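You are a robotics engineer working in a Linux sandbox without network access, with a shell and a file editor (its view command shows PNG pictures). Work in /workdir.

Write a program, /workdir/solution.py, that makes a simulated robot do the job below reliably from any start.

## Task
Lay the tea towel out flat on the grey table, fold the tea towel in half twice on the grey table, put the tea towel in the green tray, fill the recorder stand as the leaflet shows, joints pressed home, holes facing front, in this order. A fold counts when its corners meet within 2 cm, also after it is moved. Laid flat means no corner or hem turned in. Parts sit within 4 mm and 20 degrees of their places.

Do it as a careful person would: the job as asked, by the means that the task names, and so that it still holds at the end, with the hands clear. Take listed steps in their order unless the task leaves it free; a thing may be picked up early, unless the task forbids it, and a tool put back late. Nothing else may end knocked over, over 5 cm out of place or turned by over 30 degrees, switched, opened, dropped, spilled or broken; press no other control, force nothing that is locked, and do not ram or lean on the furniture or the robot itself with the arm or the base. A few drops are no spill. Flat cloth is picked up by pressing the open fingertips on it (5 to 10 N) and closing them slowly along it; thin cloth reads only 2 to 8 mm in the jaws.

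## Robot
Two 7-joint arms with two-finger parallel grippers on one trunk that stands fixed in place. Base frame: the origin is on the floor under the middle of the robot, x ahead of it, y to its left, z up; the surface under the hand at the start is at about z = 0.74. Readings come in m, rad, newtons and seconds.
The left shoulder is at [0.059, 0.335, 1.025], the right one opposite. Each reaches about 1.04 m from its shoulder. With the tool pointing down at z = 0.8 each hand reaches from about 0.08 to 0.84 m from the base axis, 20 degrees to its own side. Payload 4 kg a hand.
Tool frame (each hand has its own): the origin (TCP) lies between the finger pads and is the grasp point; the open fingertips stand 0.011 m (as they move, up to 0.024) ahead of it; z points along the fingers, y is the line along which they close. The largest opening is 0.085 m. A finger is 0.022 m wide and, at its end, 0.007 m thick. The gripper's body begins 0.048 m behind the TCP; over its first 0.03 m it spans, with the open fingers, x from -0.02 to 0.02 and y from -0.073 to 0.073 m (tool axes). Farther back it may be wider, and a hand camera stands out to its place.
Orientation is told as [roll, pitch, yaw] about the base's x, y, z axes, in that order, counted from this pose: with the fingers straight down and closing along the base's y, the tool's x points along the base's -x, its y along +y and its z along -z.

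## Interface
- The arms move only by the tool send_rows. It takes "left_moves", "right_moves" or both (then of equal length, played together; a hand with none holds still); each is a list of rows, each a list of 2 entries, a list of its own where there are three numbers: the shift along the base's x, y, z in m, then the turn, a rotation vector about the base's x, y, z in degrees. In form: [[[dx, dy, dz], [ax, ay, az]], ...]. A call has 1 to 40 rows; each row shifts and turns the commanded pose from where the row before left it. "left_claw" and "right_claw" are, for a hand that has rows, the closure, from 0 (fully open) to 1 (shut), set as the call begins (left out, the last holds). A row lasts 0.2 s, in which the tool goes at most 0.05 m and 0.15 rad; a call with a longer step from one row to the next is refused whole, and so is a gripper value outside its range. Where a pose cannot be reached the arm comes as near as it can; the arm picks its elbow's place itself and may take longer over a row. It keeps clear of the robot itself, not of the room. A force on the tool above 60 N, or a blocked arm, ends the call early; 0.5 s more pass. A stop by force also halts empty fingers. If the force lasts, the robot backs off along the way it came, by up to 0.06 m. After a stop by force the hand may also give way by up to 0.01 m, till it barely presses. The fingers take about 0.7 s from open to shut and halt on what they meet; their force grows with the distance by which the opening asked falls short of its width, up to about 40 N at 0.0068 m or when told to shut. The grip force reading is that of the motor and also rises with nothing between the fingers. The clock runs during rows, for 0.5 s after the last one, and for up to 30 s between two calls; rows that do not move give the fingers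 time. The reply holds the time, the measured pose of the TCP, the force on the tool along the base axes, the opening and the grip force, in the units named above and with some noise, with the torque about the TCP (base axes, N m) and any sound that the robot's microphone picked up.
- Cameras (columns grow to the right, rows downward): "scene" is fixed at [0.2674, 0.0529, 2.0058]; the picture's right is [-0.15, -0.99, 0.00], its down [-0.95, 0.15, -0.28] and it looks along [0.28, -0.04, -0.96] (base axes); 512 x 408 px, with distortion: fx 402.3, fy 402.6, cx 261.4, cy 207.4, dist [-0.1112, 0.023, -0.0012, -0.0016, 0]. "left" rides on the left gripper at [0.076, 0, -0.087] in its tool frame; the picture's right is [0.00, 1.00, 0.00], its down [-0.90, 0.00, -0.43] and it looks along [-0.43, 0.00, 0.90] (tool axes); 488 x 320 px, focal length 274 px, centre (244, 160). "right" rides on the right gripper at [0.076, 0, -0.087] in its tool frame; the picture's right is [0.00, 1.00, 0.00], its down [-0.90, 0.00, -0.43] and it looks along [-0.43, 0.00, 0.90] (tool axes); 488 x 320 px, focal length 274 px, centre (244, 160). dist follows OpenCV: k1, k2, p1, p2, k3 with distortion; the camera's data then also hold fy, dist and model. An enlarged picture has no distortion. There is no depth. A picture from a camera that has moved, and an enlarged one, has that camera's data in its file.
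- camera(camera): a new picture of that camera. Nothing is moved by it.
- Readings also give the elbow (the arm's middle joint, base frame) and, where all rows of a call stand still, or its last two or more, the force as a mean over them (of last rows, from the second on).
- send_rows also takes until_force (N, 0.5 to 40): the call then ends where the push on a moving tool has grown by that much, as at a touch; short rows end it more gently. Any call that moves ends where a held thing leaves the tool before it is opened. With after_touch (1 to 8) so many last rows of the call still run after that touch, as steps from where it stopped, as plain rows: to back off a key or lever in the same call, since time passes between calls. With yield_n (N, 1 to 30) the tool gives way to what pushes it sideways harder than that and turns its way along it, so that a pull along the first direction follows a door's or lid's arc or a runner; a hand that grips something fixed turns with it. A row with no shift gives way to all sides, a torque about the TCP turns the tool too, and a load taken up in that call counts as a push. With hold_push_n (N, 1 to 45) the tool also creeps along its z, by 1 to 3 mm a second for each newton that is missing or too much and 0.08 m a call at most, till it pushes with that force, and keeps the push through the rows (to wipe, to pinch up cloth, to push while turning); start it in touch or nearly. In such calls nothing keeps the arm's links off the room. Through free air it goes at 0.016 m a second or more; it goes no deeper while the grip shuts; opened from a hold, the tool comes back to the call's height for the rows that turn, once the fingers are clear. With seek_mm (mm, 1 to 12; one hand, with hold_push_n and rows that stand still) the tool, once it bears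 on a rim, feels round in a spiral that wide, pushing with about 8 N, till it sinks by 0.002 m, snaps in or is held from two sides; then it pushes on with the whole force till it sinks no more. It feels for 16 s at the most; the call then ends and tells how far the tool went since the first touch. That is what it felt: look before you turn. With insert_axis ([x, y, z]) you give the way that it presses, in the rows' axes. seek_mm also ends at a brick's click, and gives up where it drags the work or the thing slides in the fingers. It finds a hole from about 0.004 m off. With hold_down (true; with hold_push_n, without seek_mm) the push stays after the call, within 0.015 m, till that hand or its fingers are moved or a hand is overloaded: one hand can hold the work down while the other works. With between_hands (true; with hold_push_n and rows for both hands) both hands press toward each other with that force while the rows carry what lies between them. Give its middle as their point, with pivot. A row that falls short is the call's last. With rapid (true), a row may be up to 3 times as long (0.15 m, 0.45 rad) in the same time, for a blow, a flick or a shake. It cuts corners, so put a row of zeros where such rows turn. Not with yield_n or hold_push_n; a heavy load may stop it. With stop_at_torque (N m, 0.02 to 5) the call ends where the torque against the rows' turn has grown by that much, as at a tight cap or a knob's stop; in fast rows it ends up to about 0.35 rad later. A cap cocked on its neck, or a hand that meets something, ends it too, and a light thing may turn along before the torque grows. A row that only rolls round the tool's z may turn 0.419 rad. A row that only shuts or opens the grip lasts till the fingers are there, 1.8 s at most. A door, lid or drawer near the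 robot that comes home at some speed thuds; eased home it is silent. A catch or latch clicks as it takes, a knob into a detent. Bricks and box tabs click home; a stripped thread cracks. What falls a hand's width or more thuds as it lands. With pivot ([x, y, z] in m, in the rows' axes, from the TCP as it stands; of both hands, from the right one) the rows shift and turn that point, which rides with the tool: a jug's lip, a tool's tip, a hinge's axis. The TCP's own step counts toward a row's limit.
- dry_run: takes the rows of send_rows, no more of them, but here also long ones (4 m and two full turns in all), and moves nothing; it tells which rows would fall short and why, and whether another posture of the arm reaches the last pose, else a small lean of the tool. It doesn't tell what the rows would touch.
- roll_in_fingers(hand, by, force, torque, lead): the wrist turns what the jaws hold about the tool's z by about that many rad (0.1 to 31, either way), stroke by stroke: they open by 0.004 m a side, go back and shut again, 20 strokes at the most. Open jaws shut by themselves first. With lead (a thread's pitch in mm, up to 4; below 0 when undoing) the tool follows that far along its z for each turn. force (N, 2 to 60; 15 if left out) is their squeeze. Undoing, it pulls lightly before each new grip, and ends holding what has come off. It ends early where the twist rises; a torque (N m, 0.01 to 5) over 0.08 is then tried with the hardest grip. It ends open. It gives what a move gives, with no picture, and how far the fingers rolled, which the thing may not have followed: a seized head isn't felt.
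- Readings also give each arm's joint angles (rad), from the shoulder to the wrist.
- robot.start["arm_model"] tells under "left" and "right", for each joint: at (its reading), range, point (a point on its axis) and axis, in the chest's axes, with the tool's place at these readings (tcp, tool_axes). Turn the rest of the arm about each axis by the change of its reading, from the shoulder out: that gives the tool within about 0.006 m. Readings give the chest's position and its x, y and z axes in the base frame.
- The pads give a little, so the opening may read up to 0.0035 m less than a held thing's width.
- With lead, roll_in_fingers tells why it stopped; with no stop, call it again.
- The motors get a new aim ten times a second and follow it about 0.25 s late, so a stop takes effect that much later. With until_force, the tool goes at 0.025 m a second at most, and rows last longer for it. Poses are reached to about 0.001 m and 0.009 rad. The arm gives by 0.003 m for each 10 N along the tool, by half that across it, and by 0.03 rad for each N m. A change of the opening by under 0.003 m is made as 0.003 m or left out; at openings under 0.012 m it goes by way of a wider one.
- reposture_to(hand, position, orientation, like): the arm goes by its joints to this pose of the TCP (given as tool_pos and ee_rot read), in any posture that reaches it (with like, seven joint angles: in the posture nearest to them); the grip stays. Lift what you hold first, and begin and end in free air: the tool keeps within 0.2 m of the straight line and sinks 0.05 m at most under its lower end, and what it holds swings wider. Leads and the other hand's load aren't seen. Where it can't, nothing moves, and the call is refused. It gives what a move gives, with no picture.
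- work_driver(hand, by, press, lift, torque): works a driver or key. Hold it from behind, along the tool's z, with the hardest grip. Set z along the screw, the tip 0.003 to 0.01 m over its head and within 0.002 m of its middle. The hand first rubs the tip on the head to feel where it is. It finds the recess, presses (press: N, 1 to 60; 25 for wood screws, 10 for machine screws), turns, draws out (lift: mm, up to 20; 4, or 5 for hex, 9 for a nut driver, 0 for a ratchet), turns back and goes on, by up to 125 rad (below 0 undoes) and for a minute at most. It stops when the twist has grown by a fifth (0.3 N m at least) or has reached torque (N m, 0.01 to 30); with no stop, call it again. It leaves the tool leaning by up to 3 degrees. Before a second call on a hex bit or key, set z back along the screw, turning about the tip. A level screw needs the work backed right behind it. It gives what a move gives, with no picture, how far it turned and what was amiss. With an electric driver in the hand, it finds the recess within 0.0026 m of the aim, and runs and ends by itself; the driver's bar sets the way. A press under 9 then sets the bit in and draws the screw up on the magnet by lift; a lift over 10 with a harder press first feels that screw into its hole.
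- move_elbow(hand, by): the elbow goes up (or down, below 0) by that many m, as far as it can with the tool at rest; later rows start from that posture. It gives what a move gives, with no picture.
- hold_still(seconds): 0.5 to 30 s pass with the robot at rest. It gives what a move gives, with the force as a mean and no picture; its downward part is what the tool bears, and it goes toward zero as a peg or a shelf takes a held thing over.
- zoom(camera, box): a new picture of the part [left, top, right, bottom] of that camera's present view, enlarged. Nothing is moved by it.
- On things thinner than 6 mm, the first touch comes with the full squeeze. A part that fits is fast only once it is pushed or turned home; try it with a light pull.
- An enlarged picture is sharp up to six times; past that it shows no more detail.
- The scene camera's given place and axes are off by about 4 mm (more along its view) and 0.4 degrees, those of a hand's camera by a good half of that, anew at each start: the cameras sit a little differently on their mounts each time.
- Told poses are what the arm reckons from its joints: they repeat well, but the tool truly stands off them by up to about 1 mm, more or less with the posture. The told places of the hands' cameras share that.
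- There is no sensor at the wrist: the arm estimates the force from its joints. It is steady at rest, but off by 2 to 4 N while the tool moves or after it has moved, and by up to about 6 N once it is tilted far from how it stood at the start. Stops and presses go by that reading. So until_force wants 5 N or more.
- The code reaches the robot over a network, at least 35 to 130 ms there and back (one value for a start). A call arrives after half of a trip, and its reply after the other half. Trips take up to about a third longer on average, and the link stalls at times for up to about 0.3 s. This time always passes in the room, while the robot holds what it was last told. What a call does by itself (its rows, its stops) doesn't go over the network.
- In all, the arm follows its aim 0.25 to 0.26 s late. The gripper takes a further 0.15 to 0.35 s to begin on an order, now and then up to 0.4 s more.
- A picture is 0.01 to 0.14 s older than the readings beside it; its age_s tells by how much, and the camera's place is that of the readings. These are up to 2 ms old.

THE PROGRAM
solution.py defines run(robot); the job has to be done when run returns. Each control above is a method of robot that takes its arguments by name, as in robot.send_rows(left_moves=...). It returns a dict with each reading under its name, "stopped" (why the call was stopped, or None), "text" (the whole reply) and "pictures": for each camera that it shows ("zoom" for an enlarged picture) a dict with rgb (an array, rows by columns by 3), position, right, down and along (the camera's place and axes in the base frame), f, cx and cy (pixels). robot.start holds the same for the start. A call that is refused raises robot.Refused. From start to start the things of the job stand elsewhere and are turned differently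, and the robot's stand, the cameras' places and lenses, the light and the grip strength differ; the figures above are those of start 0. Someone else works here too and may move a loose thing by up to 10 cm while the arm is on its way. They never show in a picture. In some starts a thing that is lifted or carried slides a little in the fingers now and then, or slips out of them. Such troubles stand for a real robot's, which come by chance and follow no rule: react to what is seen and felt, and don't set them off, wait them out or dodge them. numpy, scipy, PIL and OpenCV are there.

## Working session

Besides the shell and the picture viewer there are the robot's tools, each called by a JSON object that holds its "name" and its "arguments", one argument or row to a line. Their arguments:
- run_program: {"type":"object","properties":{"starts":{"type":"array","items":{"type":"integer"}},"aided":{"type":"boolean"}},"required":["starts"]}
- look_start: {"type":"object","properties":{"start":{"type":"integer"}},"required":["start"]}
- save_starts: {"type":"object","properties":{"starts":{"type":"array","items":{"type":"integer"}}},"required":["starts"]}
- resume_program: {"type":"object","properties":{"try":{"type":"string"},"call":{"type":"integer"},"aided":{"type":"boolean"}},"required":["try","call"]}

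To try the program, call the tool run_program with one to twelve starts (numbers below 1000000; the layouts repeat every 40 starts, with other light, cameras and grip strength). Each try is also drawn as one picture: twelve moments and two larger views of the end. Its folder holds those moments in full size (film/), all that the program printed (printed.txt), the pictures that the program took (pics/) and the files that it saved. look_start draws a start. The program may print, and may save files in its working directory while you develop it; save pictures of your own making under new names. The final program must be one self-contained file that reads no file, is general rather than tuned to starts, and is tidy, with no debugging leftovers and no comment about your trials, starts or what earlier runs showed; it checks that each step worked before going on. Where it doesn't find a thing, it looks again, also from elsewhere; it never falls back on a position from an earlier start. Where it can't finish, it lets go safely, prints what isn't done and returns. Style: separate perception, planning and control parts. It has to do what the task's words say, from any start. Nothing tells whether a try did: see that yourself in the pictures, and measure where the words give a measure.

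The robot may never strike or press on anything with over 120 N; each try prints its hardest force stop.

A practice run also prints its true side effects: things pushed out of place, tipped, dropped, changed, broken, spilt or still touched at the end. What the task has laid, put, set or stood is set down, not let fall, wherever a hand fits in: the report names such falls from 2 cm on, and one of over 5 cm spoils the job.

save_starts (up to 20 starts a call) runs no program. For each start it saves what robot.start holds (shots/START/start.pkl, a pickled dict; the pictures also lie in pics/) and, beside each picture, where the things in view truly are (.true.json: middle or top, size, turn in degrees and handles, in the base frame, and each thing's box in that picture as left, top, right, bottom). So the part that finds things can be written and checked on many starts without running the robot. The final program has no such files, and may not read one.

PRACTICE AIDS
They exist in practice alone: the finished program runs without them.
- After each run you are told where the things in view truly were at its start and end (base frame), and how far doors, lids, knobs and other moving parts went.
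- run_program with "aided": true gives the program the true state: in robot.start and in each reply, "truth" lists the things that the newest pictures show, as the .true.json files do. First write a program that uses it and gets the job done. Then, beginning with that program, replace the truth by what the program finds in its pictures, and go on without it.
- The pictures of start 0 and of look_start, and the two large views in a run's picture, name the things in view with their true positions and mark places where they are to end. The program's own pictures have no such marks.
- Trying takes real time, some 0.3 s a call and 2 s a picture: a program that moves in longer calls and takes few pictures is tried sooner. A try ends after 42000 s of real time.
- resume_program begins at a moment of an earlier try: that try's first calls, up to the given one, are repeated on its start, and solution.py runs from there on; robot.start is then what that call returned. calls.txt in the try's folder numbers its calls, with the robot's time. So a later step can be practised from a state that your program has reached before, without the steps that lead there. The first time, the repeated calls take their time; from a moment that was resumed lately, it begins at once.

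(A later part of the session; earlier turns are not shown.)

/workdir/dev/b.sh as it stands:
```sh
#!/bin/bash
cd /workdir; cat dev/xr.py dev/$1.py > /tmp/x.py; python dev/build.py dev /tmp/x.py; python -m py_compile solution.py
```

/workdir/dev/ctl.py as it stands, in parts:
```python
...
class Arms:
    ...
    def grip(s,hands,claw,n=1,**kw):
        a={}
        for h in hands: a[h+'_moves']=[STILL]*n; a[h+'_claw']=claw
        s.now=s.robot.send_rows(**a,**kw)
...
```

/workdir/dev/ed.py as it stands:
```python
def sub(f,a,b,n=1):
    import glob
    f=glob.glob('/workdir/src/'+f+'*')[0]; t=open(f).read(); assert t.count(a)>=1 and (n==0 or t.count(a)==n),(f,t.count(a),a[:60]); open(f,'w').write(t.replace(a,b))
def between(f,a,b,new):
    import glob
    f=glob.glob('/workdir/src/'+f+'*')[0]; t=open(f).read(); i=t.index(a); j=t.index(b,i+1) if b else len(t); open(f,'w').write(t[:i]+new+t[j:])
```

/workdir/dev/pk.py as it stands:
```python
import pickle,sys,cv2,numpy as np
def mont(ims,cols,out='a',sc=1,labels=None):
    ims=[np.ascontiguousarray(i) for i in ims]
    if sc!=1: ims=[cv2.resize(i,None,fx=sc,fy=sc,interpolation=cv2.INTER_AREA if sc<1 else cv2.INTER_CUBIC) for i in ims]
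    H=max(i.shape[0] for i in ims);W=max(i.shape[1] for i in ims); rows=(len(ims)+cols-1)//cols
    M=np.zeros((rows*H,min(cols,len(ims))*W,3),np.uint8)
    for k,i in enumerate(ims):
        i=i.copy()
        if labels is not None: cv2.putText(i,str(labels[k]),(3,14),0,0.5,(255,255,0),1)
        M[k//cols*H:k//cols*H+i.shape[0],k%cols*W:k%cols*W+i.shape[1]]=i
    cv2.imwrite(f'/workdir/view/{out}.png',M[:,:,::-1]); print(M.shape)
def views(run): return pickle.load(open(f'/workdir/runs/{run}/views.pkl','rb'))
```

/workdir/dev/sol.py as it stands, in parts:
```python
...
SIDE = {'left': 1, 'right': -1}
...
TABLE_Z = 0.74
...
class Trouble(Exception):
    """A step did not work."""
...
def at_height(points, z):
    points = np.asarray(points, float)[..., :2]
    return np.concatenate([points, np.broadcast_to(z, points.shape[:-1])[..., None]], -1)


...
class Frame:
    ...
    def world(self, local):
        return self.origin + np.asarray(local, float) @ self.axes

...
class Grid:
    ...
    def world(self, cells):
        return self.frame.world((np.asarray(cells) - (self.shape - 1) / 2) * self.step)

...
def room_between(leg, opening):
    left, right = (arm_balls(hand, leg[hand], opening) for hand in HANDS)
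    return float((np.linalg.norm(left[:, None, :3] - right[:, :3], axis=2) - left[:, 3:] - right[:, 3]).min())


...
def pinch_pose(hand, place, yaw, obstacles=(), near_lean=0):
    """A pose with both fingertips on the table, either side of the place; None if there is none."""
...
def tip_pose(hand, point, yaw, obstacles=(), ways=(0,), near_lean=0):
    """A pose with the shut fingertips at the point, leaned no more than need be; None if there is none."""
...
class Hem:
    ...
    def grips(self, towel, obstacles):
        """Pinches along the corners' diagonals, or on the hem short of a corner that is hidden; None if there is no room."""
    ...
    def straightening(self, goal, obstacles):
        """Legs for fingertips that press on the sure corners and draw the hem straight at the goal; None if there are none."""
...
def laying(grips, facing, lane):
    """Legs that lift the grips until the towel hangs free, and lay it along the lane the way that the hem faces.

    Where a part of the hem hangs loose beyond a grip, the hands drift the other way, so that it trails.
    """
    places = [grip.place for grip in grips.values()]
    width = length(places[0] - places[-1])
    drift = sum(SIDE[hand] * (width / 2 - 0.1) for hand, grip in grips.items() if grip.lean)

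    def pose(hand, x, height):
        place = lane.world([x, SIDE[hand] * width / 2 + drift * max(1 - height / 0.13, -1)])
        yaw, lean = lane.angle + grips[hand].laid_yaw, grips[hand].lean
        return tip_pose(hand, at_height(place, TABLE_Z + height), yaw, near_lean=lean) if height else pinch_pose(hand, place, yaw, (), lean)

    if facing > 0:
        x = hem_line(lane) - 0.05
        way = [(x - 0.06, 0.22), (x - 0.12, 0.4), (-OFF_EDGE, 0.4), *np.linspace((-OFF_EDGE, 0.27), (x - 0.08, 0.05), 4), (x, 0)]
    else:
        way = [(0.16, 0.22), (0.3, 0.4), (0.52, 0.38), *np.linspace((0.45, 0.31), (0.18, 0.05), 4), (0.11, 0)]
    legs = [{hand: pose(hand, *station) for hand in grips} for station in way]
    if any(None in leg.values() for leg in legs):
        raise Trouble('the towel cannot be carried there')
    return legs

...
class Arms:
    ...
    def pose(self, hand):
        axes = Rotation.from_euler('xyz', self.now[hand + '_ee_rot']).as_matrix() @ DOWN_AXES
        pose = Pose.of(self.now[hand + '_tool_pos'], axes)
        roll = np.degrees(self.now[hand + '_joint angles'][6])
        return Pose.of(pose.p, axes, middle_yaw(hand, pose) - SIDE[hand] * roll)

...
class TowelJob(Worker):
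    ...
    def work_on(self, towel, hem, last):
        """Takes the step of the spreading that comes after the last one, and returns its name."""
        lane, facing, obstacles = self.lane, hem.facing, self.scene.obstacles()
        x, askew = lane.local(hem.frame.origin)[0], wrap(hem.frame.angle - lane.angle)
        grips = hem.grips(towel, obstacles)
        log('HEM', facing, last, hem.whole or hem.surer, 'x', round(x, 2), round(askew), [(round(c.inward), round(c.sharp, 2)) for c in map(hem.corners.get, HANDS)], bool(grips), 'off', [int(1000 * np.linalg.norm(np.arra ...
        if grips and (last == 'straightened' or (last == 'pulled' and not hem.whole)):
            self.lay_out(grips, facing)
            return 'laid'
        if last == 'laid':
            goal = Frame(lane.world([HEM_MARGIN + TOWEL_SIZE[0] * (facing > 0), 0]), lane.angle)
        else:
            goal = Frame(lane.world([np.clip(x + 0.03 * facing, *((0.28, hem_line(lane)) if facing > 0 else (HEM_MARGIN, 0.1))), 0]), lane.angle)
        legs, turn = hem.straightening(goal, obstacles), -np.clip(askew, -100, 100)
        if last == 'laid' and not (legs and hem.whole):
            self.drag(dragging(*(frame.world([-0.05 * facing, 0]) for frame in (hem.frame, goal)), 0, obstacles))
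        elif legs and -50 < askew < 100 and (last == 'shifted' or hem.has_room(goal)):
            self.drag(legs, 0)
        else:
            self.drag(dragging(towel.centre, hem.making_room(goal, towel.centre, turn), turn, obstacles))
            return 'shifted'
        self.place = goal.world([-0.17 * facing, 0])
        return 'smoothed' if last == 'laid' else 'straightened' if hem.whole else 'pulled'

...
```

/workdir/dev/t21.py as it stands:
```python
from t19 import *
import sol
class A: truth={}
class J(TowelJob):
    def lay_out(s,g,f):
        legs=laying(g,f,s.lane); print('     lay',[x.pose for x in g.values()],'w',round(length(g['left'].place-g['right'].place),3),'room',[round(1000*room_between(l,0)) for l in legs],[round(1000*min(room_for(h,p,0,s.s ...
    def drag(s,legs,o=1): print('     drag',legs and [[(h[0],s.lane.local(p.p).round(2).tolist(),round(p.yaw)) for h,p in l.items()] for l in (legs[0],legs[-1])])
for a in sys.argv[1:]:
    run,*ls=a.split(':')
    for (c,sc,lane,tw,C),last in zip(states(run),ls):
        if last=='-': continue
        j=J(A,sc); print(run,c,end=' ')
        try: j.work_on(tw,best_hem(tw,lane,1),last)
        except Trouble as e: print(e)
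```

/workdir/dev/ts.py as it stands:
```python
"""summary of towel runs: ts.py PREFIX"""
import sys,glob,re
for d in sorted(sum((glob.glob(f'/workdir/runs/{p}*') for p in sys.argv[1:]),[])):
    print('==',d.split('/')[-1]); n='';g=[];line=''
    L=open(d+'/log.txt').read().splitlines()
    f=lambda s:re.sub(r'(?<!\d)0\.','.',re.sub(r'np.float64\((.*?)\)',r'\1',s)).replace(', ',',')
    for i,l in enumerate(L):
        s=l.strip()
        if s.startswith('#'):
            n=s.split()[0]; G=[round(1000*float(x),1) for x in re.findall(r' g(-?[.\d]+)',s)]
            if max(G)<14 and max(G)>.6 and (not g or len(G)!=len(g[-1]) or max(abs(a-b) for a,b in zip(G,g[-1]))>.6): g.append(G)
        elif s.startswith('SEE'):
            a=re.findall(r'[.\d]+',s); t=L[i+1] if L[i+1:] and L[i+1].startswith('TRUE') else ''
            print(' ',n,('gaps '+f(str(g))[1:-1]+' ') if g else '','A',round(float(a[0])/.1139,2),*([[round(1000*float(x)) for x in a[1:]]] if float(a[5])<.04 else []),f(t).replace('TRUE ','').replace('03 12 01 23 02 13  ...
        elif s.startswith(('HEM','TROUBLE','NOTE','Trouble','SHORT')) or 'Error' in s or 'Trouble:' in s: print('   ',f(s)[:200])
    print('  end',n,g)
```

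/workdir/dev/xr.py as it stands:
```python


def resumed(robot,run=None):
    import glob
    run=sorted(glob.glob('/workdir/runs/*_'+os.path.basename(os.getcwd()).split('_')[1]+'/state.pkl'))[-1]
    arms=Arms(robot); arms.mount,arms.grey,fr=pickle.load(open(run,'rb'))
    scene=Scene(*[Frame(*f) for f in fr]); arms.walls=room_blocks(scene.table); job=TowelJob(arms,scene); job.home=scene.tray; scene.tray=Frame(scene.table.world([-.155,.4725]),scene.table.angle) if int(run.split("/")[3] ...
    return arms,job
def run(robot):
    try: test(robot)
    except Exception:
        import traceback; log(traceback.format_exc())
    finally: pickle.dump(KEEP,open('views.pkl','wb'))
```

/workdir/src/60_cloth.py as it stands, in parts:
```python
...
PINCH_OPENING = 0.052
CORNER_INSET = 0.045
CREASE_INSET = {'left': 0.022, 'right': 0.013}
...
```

```bash
cd /workdir && sed -i 's/^CORNER_INSET = 0.045/CORNER_INSET = 0.045\nHEM_INSET = 0.035/' src/60_cloth.py && python dev/build.py; cd dev; python t21.py 073_start13::pulled:pulled 073_start5: 073_start17::pulled 073_start22: 073_start30::pulled:laid 073_start9::straightened:laid 087_start17:pulled 088_start30:pulled | sed 's/np.float64//g'
```

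```text
073_start13 38 HEM 1  right x 0.39 34 [(-87, 0.82), (105, 0.67)] False off []
     drag [[('l', [0.3, -0.16], 197)], [('l', [0.24, 0.1], 163)]]
073_start13 47 HEM 1 pulled right x 0.39 5 [(238, 0.77), (98, 0.87)] True off []
     lay [<[0.6306, 0.1243, 0.769] y286 l20@-74>, <[0.6495, 0.0036, 0.769] y188 l0@-180>] w 0.089 room [8, 17, 8, 8, 8, 8, 8, 3] [245, 361, 423, 297, 266, 203, 125, 95]
073_start13 58 HEM 1 pulled right x 0.38 8 [(242, 0.75), (122, 0.64)] True off []
     lay [<[0.6302, 0.1904, 0.769] y270 l20@-90>, <[0.6402, 0.0585, 0.769] y212 l0@-180>] w 0.105 room [19, 28, 19, 19, 19, 19, 19, 13] [244, 359, 423, 297, 265, 201, 117, 95]
073_start5 38 HEM 1  right x 0.37 46 [(-57, 0.66), (86, 0.62)] False off []
     drag [[('l', [0.35, -0.1], 173)], [('l', [0.24, 0.13], 127)]]
073_start17 37 HEM 1  right x 0.34 54 [(-59, 0.53), (124, 0.68)] False off []
     drag [[('l', [0.31, -0.06], 177)], [('l', [0.22, 0.11], 123)]]
073_start17 48 HEM 1 pulled right x 0.34 10 [(228, 0.45), (144, 0.7)] True off []
     lay [<[0.7447, 0.1334, 0.769] y270 l20@-90>, <[0.7516, -0.0377, 0.769] y234 l10@54>] w 0.146 room [56, 67, 55, 55, 55, 55, 55, 48] [254, 338, 345, 315, 242, 168, 109, 78]
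073_start22 37 HEM 1  right x 0.37 53 [(-12, 0.25), (124, 0.45)] False off []
     drag [[('l', [0.34, -0.11], 207)], [('l', [0.28, 0.13], 153)]]
073_start30 36 HEM 1  right x 0.32 38 [(-56, 0.07), (105, 0.83)] True off []
     drag [[('l', [0.29, -0.07], 199)], [('l', [0.21, 0.14], 161)]]
073_start30 47 HEM 1 pulled right x 0.28 2 [(237, 0.55), (109, 0.73)] True off []
     lay [<[0.7409, 0.1536, 0.769] y261 l20@-99>, <[0.708, 0.025, 0.769] y199 l8@19>] w 0.1 room [21, 42, 26, 16, 16, 16, 16, 10] [274, 311, 340, 343, 265, 198, 125, 80]
073_start30 77 HEM 1 laid right x 0.28 1 [(216, 0.51), (125, 0.74)] True off []
     drag [[('l', [0.23, -0.0], 180)], [('l', [0.37, 0.0], 180)]]
073_start9 37 HEM 1  True x 0.3 64 [(-36, 0.72), (124, 0.85)] False off []
     drag [[('l', [0.21, 0.03], 279), ('r', [0.39, -0.05], 190)], [('l', [0.31, 0.13], 176), ('r', [0.31, -0.13], 176)]]
073_start9 48 HEM 1 straightened True x 0.33 -1 [(232, 0.86), (105, 0.56)] True off []
     lay [<[0.5955, 0.2451, 0.769] y142 l0@180>, <[0.5853, 0.039, 0.769] y195 l0@-180>] w 0.161 room [-9, 7, -9, -9, -9, -9, -9, -9] [211, 329, 308, 298, 269, 208, 146, 112]
073_start9 76 HEM 1 laid True x 0.37 -3 [(221, 0.88), (102, 0.62)] True off []
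     drag [[('l', [0.37, 0.12], 176), ('r', [0.36, -0.12], 147)], [('l', [0.41, 0.13], 176), ('r', [0.4, -0.13], 176)]]
087_start17 22 HEM 1 pulled right x 0.33 30 [(-111, 0.37), (126, 0.83)] True off []
     lay [<[0.7764, 0.0266, 0.769] y280 l30@-80>, <[0.7861, -0.1036, 0.769] y216 l12@36>] w 0.094 room [11, 26, 12, 11, 11, 11, 11, 6] [278, 344, 381, 340, 264, 186, 117, 78]
088_start30 24 HEM 1 pulled True x 0.36 -13 [(218, 0.88), (96, 0.83)] True off []
     drag [[('l', [0.26, 0.0], 173)], [('l', [0.18, 0.0], 187)]]
```

```bash
cd /workdir && python - <<'E'
import sys; sys.path.insert(0,'dev')
from ed import *
between('60','    def pose(hand, x, height):','    if facing > 0:','''    def pose(hand, lean, x, height):
        place = lane.world([x, SIDE[hand] * width / 2 + drift * max(1 - height / 0.13, -1)])
        yaw = lane.angle + grips[hand].laid_yaw
        return tip_pose(hand, at_height(place, TABLE_Z + height), yaw, near_lean=lean) if height else pinch_pose(hand, place, yaw, (), lean)

''')
between('60','    legs = [{hand: pose(hand, *station) for hand in grips}','','''    for apart in (0, 6, 12, 18):
        legs = [{hand: pose(hand, grip.lean + apart, *station) for hand, grip in grips.items()} for station in way]
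        if all(None not in leg.values() and (len(leg) == 1 or room_between(leg, 0) > 0.015) for leg in legs):
            return legs
    raise Trouble('the towel cannot be carried there')
''')
sub('80',"hem.straightening(goal, obstacles), -np.clip(askew, -100, 100)","hem.straightening(goal, obstacles), np.clip(askew, -20, 35) - askew")
E
dev/b.sh x3; cd dev; python t21.py 073_start13::pulled 073_start5: 073_start9::straightened  087_start17:pulled | sed 's/np.float64//g'
```

```text
073_start13 38 HEM 1  right x 0.39 34 [(-87, 0.82), (105, 0.67)] False off []
     drag [[('l', [0.3, -0.16], 180)], [('l', [0.2, 0.04], 180)]]
073_start13 47 HEM 1 pulled right x 0.39 5 [(238, 0.77), (98, 0.87)] True off []
     lay [<[0.6306, 0.1243, 0.769] y286 l20@-74>, <[0.6495, 0.0036, 0.769] y188 l0@-180>] w 0.089 room [28, 45, 37, 29, 29, 29, 29, 20] [233, 359, 419, 292, 264, 178, 95, 97]
073_start5 38 HEM 1  right x 0.37 46 [(-57, 0.66), (86, 0.62)] False off []
     drag [[('r', [0.35, -0.1], 185)], [('r', [0.17, 0.09], 175)]]
073_start9 37 HEM 1  True x 0.3 64 [(-36, 0.72), (124, 0.85)] False off []
     drag [[('l', [0.21, 0.03], 279), ('r', [0.39, -0.05], 190)], [('l', [0.31, 0.13], 176), ('r', [0.31, -0.13], 176)]]
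073_start9 48 HEM 1 straightened True x 0.33 -1 [(232, 0.86), (105, 0.56)] True off []
the towel cannot be carried there
087_start17 22 HEM 1 pulled right x 0.33 30 [(-111, 0.37), (126, 0.83)] True off []
     lay [<[0.7764, 0.0266, 0.769] y280 l30@-80>, <[0.7861, -0.1036, 0.769] y216 l12@36>] w 0.094 room [33, 53, 39, 33, 33, 33, 33, 22] [248, 345, 374, 312, 234, 182, 123, 78]
```

{"name": "run_program", "arguments": {
  "starts": [17,25],
  "aided": true
}}

```text
start 17: the program ran to its end; ended at 667 s after 299 calls; force stops 0; side effects: none; picture: runs/089_start17/film.png
truly, at the start (base frame, m): tea towel middle [0.715, -0.043, 0.758], its own corners [[0.623, -0.118, 0.75], [0.679, -0.055, 0.741], [0.857, -0.073, 0.763], [0.68, 0.064, 0.741]], 26% lying open; grey table top [0.748, -0.027, 0.74], turned -97.0 degrees; towel tray top [0.741, 0.332, 0.744], turned -108.0 degrees; recorder stand middle [0.641, -0.19, 0.765], turned -98.0 degrees; cleaning rod middle [0.767, -0.416, 0.855], turned -95.0 degrees; cream foot joint middle [0.578, -0.337, 0.781], turned -95.0 degrees; red foot joint middle [0.508, -0.399, 0.781], turned -95.0 degrees; blue foot joint middle [0.514, -0.332, 0.781], turned -95.0 degrees; cream middle joint middle [0.636, -0.411, 0.835], turned -95.0 degrees; cream head joint middle [0.706, -0.348, 0.811], turned -95.0 degrees; red middle joint middle [0.7, -0.416, 0.835], turned -95.0 degrees; red head joint middle [0.642, -0.343, 0.811], turned -95.0 degrees; blue middle joint middle [0.769, -0.354, 0.835], turned -95.0 degrees; blue head joint middle [0.572, -0.405, 0.811], turned -95.0 degrees; drying board middle [0.639, -0.377, 0.759], turned -95.0 degrees
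truly, at the end (base frame, m): tea towel middle [0.626, 0.124, 0.747], its own corners [[0.688, 0.207, 0.741], [0.719, 0.187, 0.741], [0.725, 0.184, 0.741], [0.684, 0.209, 0.741]], 24% lying open; grey table top [0.748, -0.027, 0.74], turned -97.0 degrees; towel tray top [0.741, 0.332, 0.744], turned -108.0 degrees; recorder stand middle [0.641, -0.19, 0.765], turned -98.0 degrees; cleaning rod middle [0.767, -0.416, 0.855], turned -95.0 degrees; cream foot joint middle [0.578, -0.337, 0.781], turned -95.0 degrees; red foot joint middle [0.508, -0.399, 0.781], turned -95.0 degrees; blue foot joint middle [0.514, -0.332, 0.781], turned -95.0 degrees; cream middle joint middle [0.636, -0.411, 0.835], turned -95.0 degrees; cream head joint middle [0.706, -0.348, 0.811], turned -95.0 degrees; red middle joint middle [0.7, -0.416, 0.835], turned -95.0 degrees; red head joint middle [0.642, -0.343, 0.811], turned -95.0 degrees; blue middle joint middle [0.769, -0.354, 0.835], turned -95.0 degrees; blue head joint middle [0.572, -0.405, 0.811], turned -95.0 degrees; green tray middle [0.741, 0.332, 0.755], turned -108.0 degrees; drying board middle [0.639, -0.377, 0.759], turned -95.0 degrees

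start 25: the program ran to its end; ended at 139 s after 67 calls; force stops 0; side effects: none; picture: runs/089_start25/film.png
truly, at the start (base frame, m): tea towel middle [0.573, 0.159, 0.758], its own corners [[0.469, 0.091, 0.741], [0.55, 0.147, 0.741], [0.727, 0.188, 0.741], [0.507, 0.22, 0.741]], 30% lying open; grey table top [0.568, 0.114, 0.74], turned -84.0 degrees; towel tray top [0.467, 0.432, 0.744], turned -72.0 degrees; recorder stand middle [0.536, -0.023, 0.765], turned -61.0 degrees; cleaning rod middle [0.618, -0.34, 0.855], turned -96.0 degrees; cream foot joint middle [0.431, -0.258, 0.781], turned -96.0 degrees; blue foot joint middle [0.367, -0.251, 0.781], turned -96.0 degrees; cream middle joint middle [0.487, -0.332, 0.835], turned -96.0 degrees; cream head joint middle [0.558, -0.271, 0.811], turned -96.0 degrees; red middle joint middle [0.551, -0.339, 0.835], turned -96.0 degrees; red head joint middle [0.494, -0.264, 0.811], turned -96.0 degrees; blue middle joint middle [0.622, -0.278, 0.835], turned -96.0 degrees; blue head joint middle [0.424, -0.325, 0.811], turned -96.0 degrees; drying board middle [0.491, -0.298, 0.759], turned -96.0 degrees; leaflet middle [0.821, -0.22, 0.873], turned -84.0 degrees; green tray middle [0.467, 0.432, 0.755], turned -72.0 degrees
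truly, at the end (base frame, m): tea towel middle [0.525, 0.215, 0.757], its own corners [[0.409, 0.112, 0.741], [0.495, 0.171, 0.741], [0.572, 0.119, 0.742], [0.612, 0.359, 0.745]], 33% lying open; grey table top [0.568, 0.114, 0.74], turned -84.0 degrees; towel tray top [0.467, 0.433, 0.744], turned -73.0 degrees; recorder stand middle [0.536, -0.023, 0.765], turned -61.0 degrees; cleaning rod middle [0.618, -0.34, 0.855], turned -96.0 degrees; cream foot joint middle [0.431, -0.258, 0.781], turned -96.0 degrees; red foot joint middle [0.36, -0.319, 0.781], turned -96.0 degrees; blue foot joint middle [0.367, -0.251, 0.781], turned -96.0 degrees; cream middle joint middle [0.487, -0.332, 0.835], turned -96.0 degrees; cream head joint middle [0.558, -0.271, 0.811], turned -96.0 degrees; red middle joint middle [0.551, -0.339, 0.835], turned -96.0 degrees; red head joint middle [0.494, -0.264, 0.811], turned -96.0 degrees; blue middle joint middle [0.622, -0.278, 0.835], turned -96.0 degrees; blue head joint middle [0.424, -0.325, 0.811], turned -96.0 degrees; green tray middle [0.467, 0.433, 0.755], turned -73.0 degrees; drying board middle [0.491, -0.298, 0.759], turned -96.0 degrees
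```

```bash
cd /workdir; python dev/ts.py 089 | cut -c1-170; python dev/hv.py 8 .55 089_start17:: 089_start25::
```

```text
== 089_start17
  #38 gaps [2.9]  A 0.24 [132, 135, 189, 251, 39, 93] open .26 top .801 [190,180,84,224,238,119]
    HEM 1 None right x .34 54 [(-58,.55),(124,.68)] False off [19,10]
  #49  A 0.26 [161, 142, 176, 241, 31, 88] open .27 top .794 [196,167,84,164,212,112]
    HEM 1 shifted right x .18 58 [(-49,.27),(106,.76)] False off [66,2]
  #60  A 0.37 [196, 141, 194, 293, 28, 11] open .38 top .782 [230,254,88,208,282,148]
    HEM 1 pulled right x .27 12 [(231,.23),(104,.86)] True off [79,1]
  #88 gaps [7.3,9.9],[6.8,1.5],[2.4,1.5],[10.3,9.9]  A 0.56 open .59 top .766 [279,294,143,154,362,278]
    HEM 1 laid True x .27 14 [(229,.53),(122,.74)] False off [94,26]
  #101  A 0.89 open .9 top .765 [297,331,292,201,445,336]
    HEM -1 smoothed True x .1 -13 [(-65,.88),(25,.83)] True off [3,0]
  #114  A 0.9 open .9 top .762 [307,332,293,195,444,344]
    HEM -1 straightened True x .07 -1 [(-52,.87),(38,.84)] True off [8,1]
  #144 gaps [6.8,10.3],[2.0,2.9],[10.3,10.3]  A 0.97 [291, 373, 287, 396, 30, 13] open .97 top .759 [334,388,254,284,418,478]
    HEM -1 laid True x .08 -7 [(-50,.52),(44,.78)] True off [41,1]
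  #155  A 0.97 [291, 371, 288, 393, 16, 9] open .96 top .759 [334,390,272,284,432,477]
    HEM 1 smoothed True x .4 9 [(223,.86),(138,.79)] True off [0,0]
  #164  A 0.86 [287, 311, 294, 357, 5, 27] open .87 top .75 [319,373,284,282,421,466]
    HEM 1 shifted True x .33 9 [(224,.86),(138,.76)] True off [1,1]
  #175  A 0.87 [290, 327, 295, 348, 4, 16] open .89 top .751 [326,365,287,284,427,468]
    HEM 1 straightened True x .34 4 [(218,.88),(133,.8)] True off [0,1]
  #205 gaps [7.3,8.4],[2.4,2.0],[9.9,9.9]  A 0.85 [290, 336, 293, 327, 3, 8] open .87 top .753 [336,339,287,291,444,446]
    HEM 1 laid True x .33 -2 [(213,.86),(122,.83)] True off [1,1]
  #221  A 1.01 [293, 392, 295, 390, 4, 2] open 1.0 top .751 [394,390,294,292,493,486]
    NOTE ledge [[271,1],[-13,2],[-25,-191],[268,-194]] CALLS 247
  #246 gaps [10.3,11.2],[2.9,2.9],[2.9]  A 0.49 [195, 284, 193, 293, 26, 10] open .49 top .762 [4,9,290,287,291,286]
    NOTE ledge [[258,-1],[-15,-1],[-40,-194],[256,-196]] CALLS 254
  #253  A 0.48 [195, 273, 195, 296, 28, 22] open .49 top .762 [3,12,287,281,284,284]
    NOTE ledge [[246,0],[-15,-2],[-52,-194],[245,-195]] CALLS 261
  #260  A 0.47 [195, 261, 196, 297, 28, 32] open .49 top .762 [3,13,281,275,278,278]
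    NOTE ledge [[234,3],[-22,-2],[-63,-193],[233,-193]] CALLS 268
  #267  A 0.47 [196, 256, 195, 296, 28, 37] open .48 top .762 [3,13,277,271,274,274]
  #287 gaps [10.3],[2.0],[1.5,2.9]  A 0.24 [191, 165, 201, 111, 15, 15] open .24 top .775 [4,6,36,48,43,41]
    TROUBLE the corners do not meet
    NOTE ['the towel does not lie folded in the tray (the corners do not meet)']
  end #298 [[2.9]]
== 089_start25
  #36 gaps [2.9]  A 0.29 [144, 194, 153, 270, 28, 34] open .3 top .802 [134,181,98,222,275,84]
    HEM 1 None True x .38 75 [(-3,.41),(152,.87)] False off [4,1]
  #49  A 0.35 [254, 136, 332, 154, 34, 1] open .36 top .796 [345,98,104,281,171,253]
    HEM 1 straightened True x .36 -11 [(228,.72),(100,.45)] True off [2,2]
    TROUBLE the towel cannot be carried there
    NOTE ['the towel does not lie folded in the tray (the towel cannot be carried there)']
  end #66 [[2.9]]
(726, 1760, 3)
```

View /workdir/view/a.png

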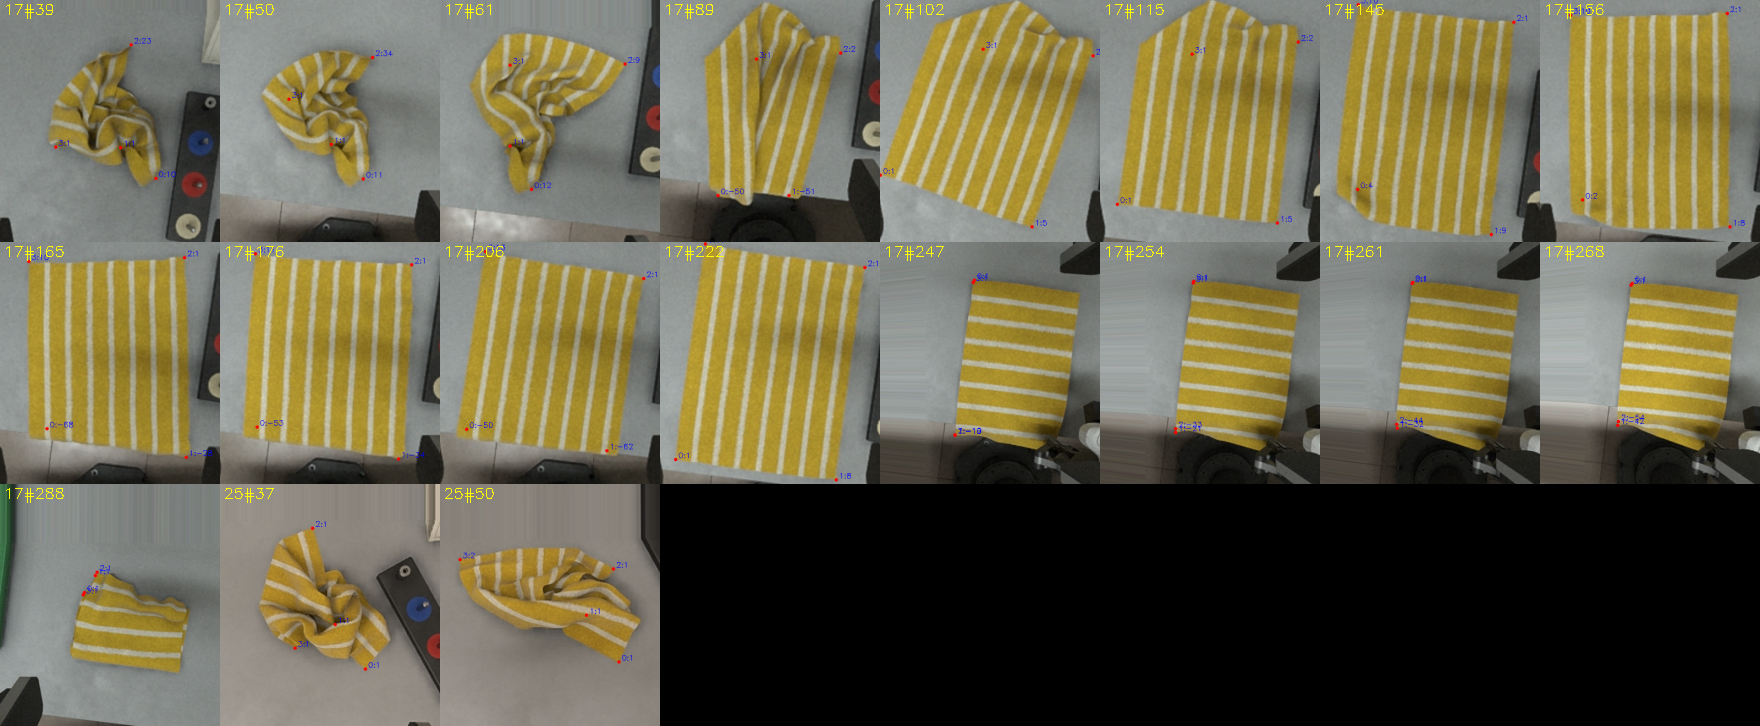

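```bash
cd /workdir && wc -l src/*.py
```

```text
    89 src/00_head.py
   132 src/10_picture.py
   176 src/20_scene.py
   176 src/30_towel.py
   254 src/40_parts.py
   258 src/50_reach.py
    52 src/55_scene.py
   368 src/60_cloth.py
   149 src/65_grasps.py
   124 src/70_arms.py
    62 src/75_survey.py
   400 src/80_towel.py
   300 src/90_recorder.py
    24 src/99_run.py
  2564 total
```

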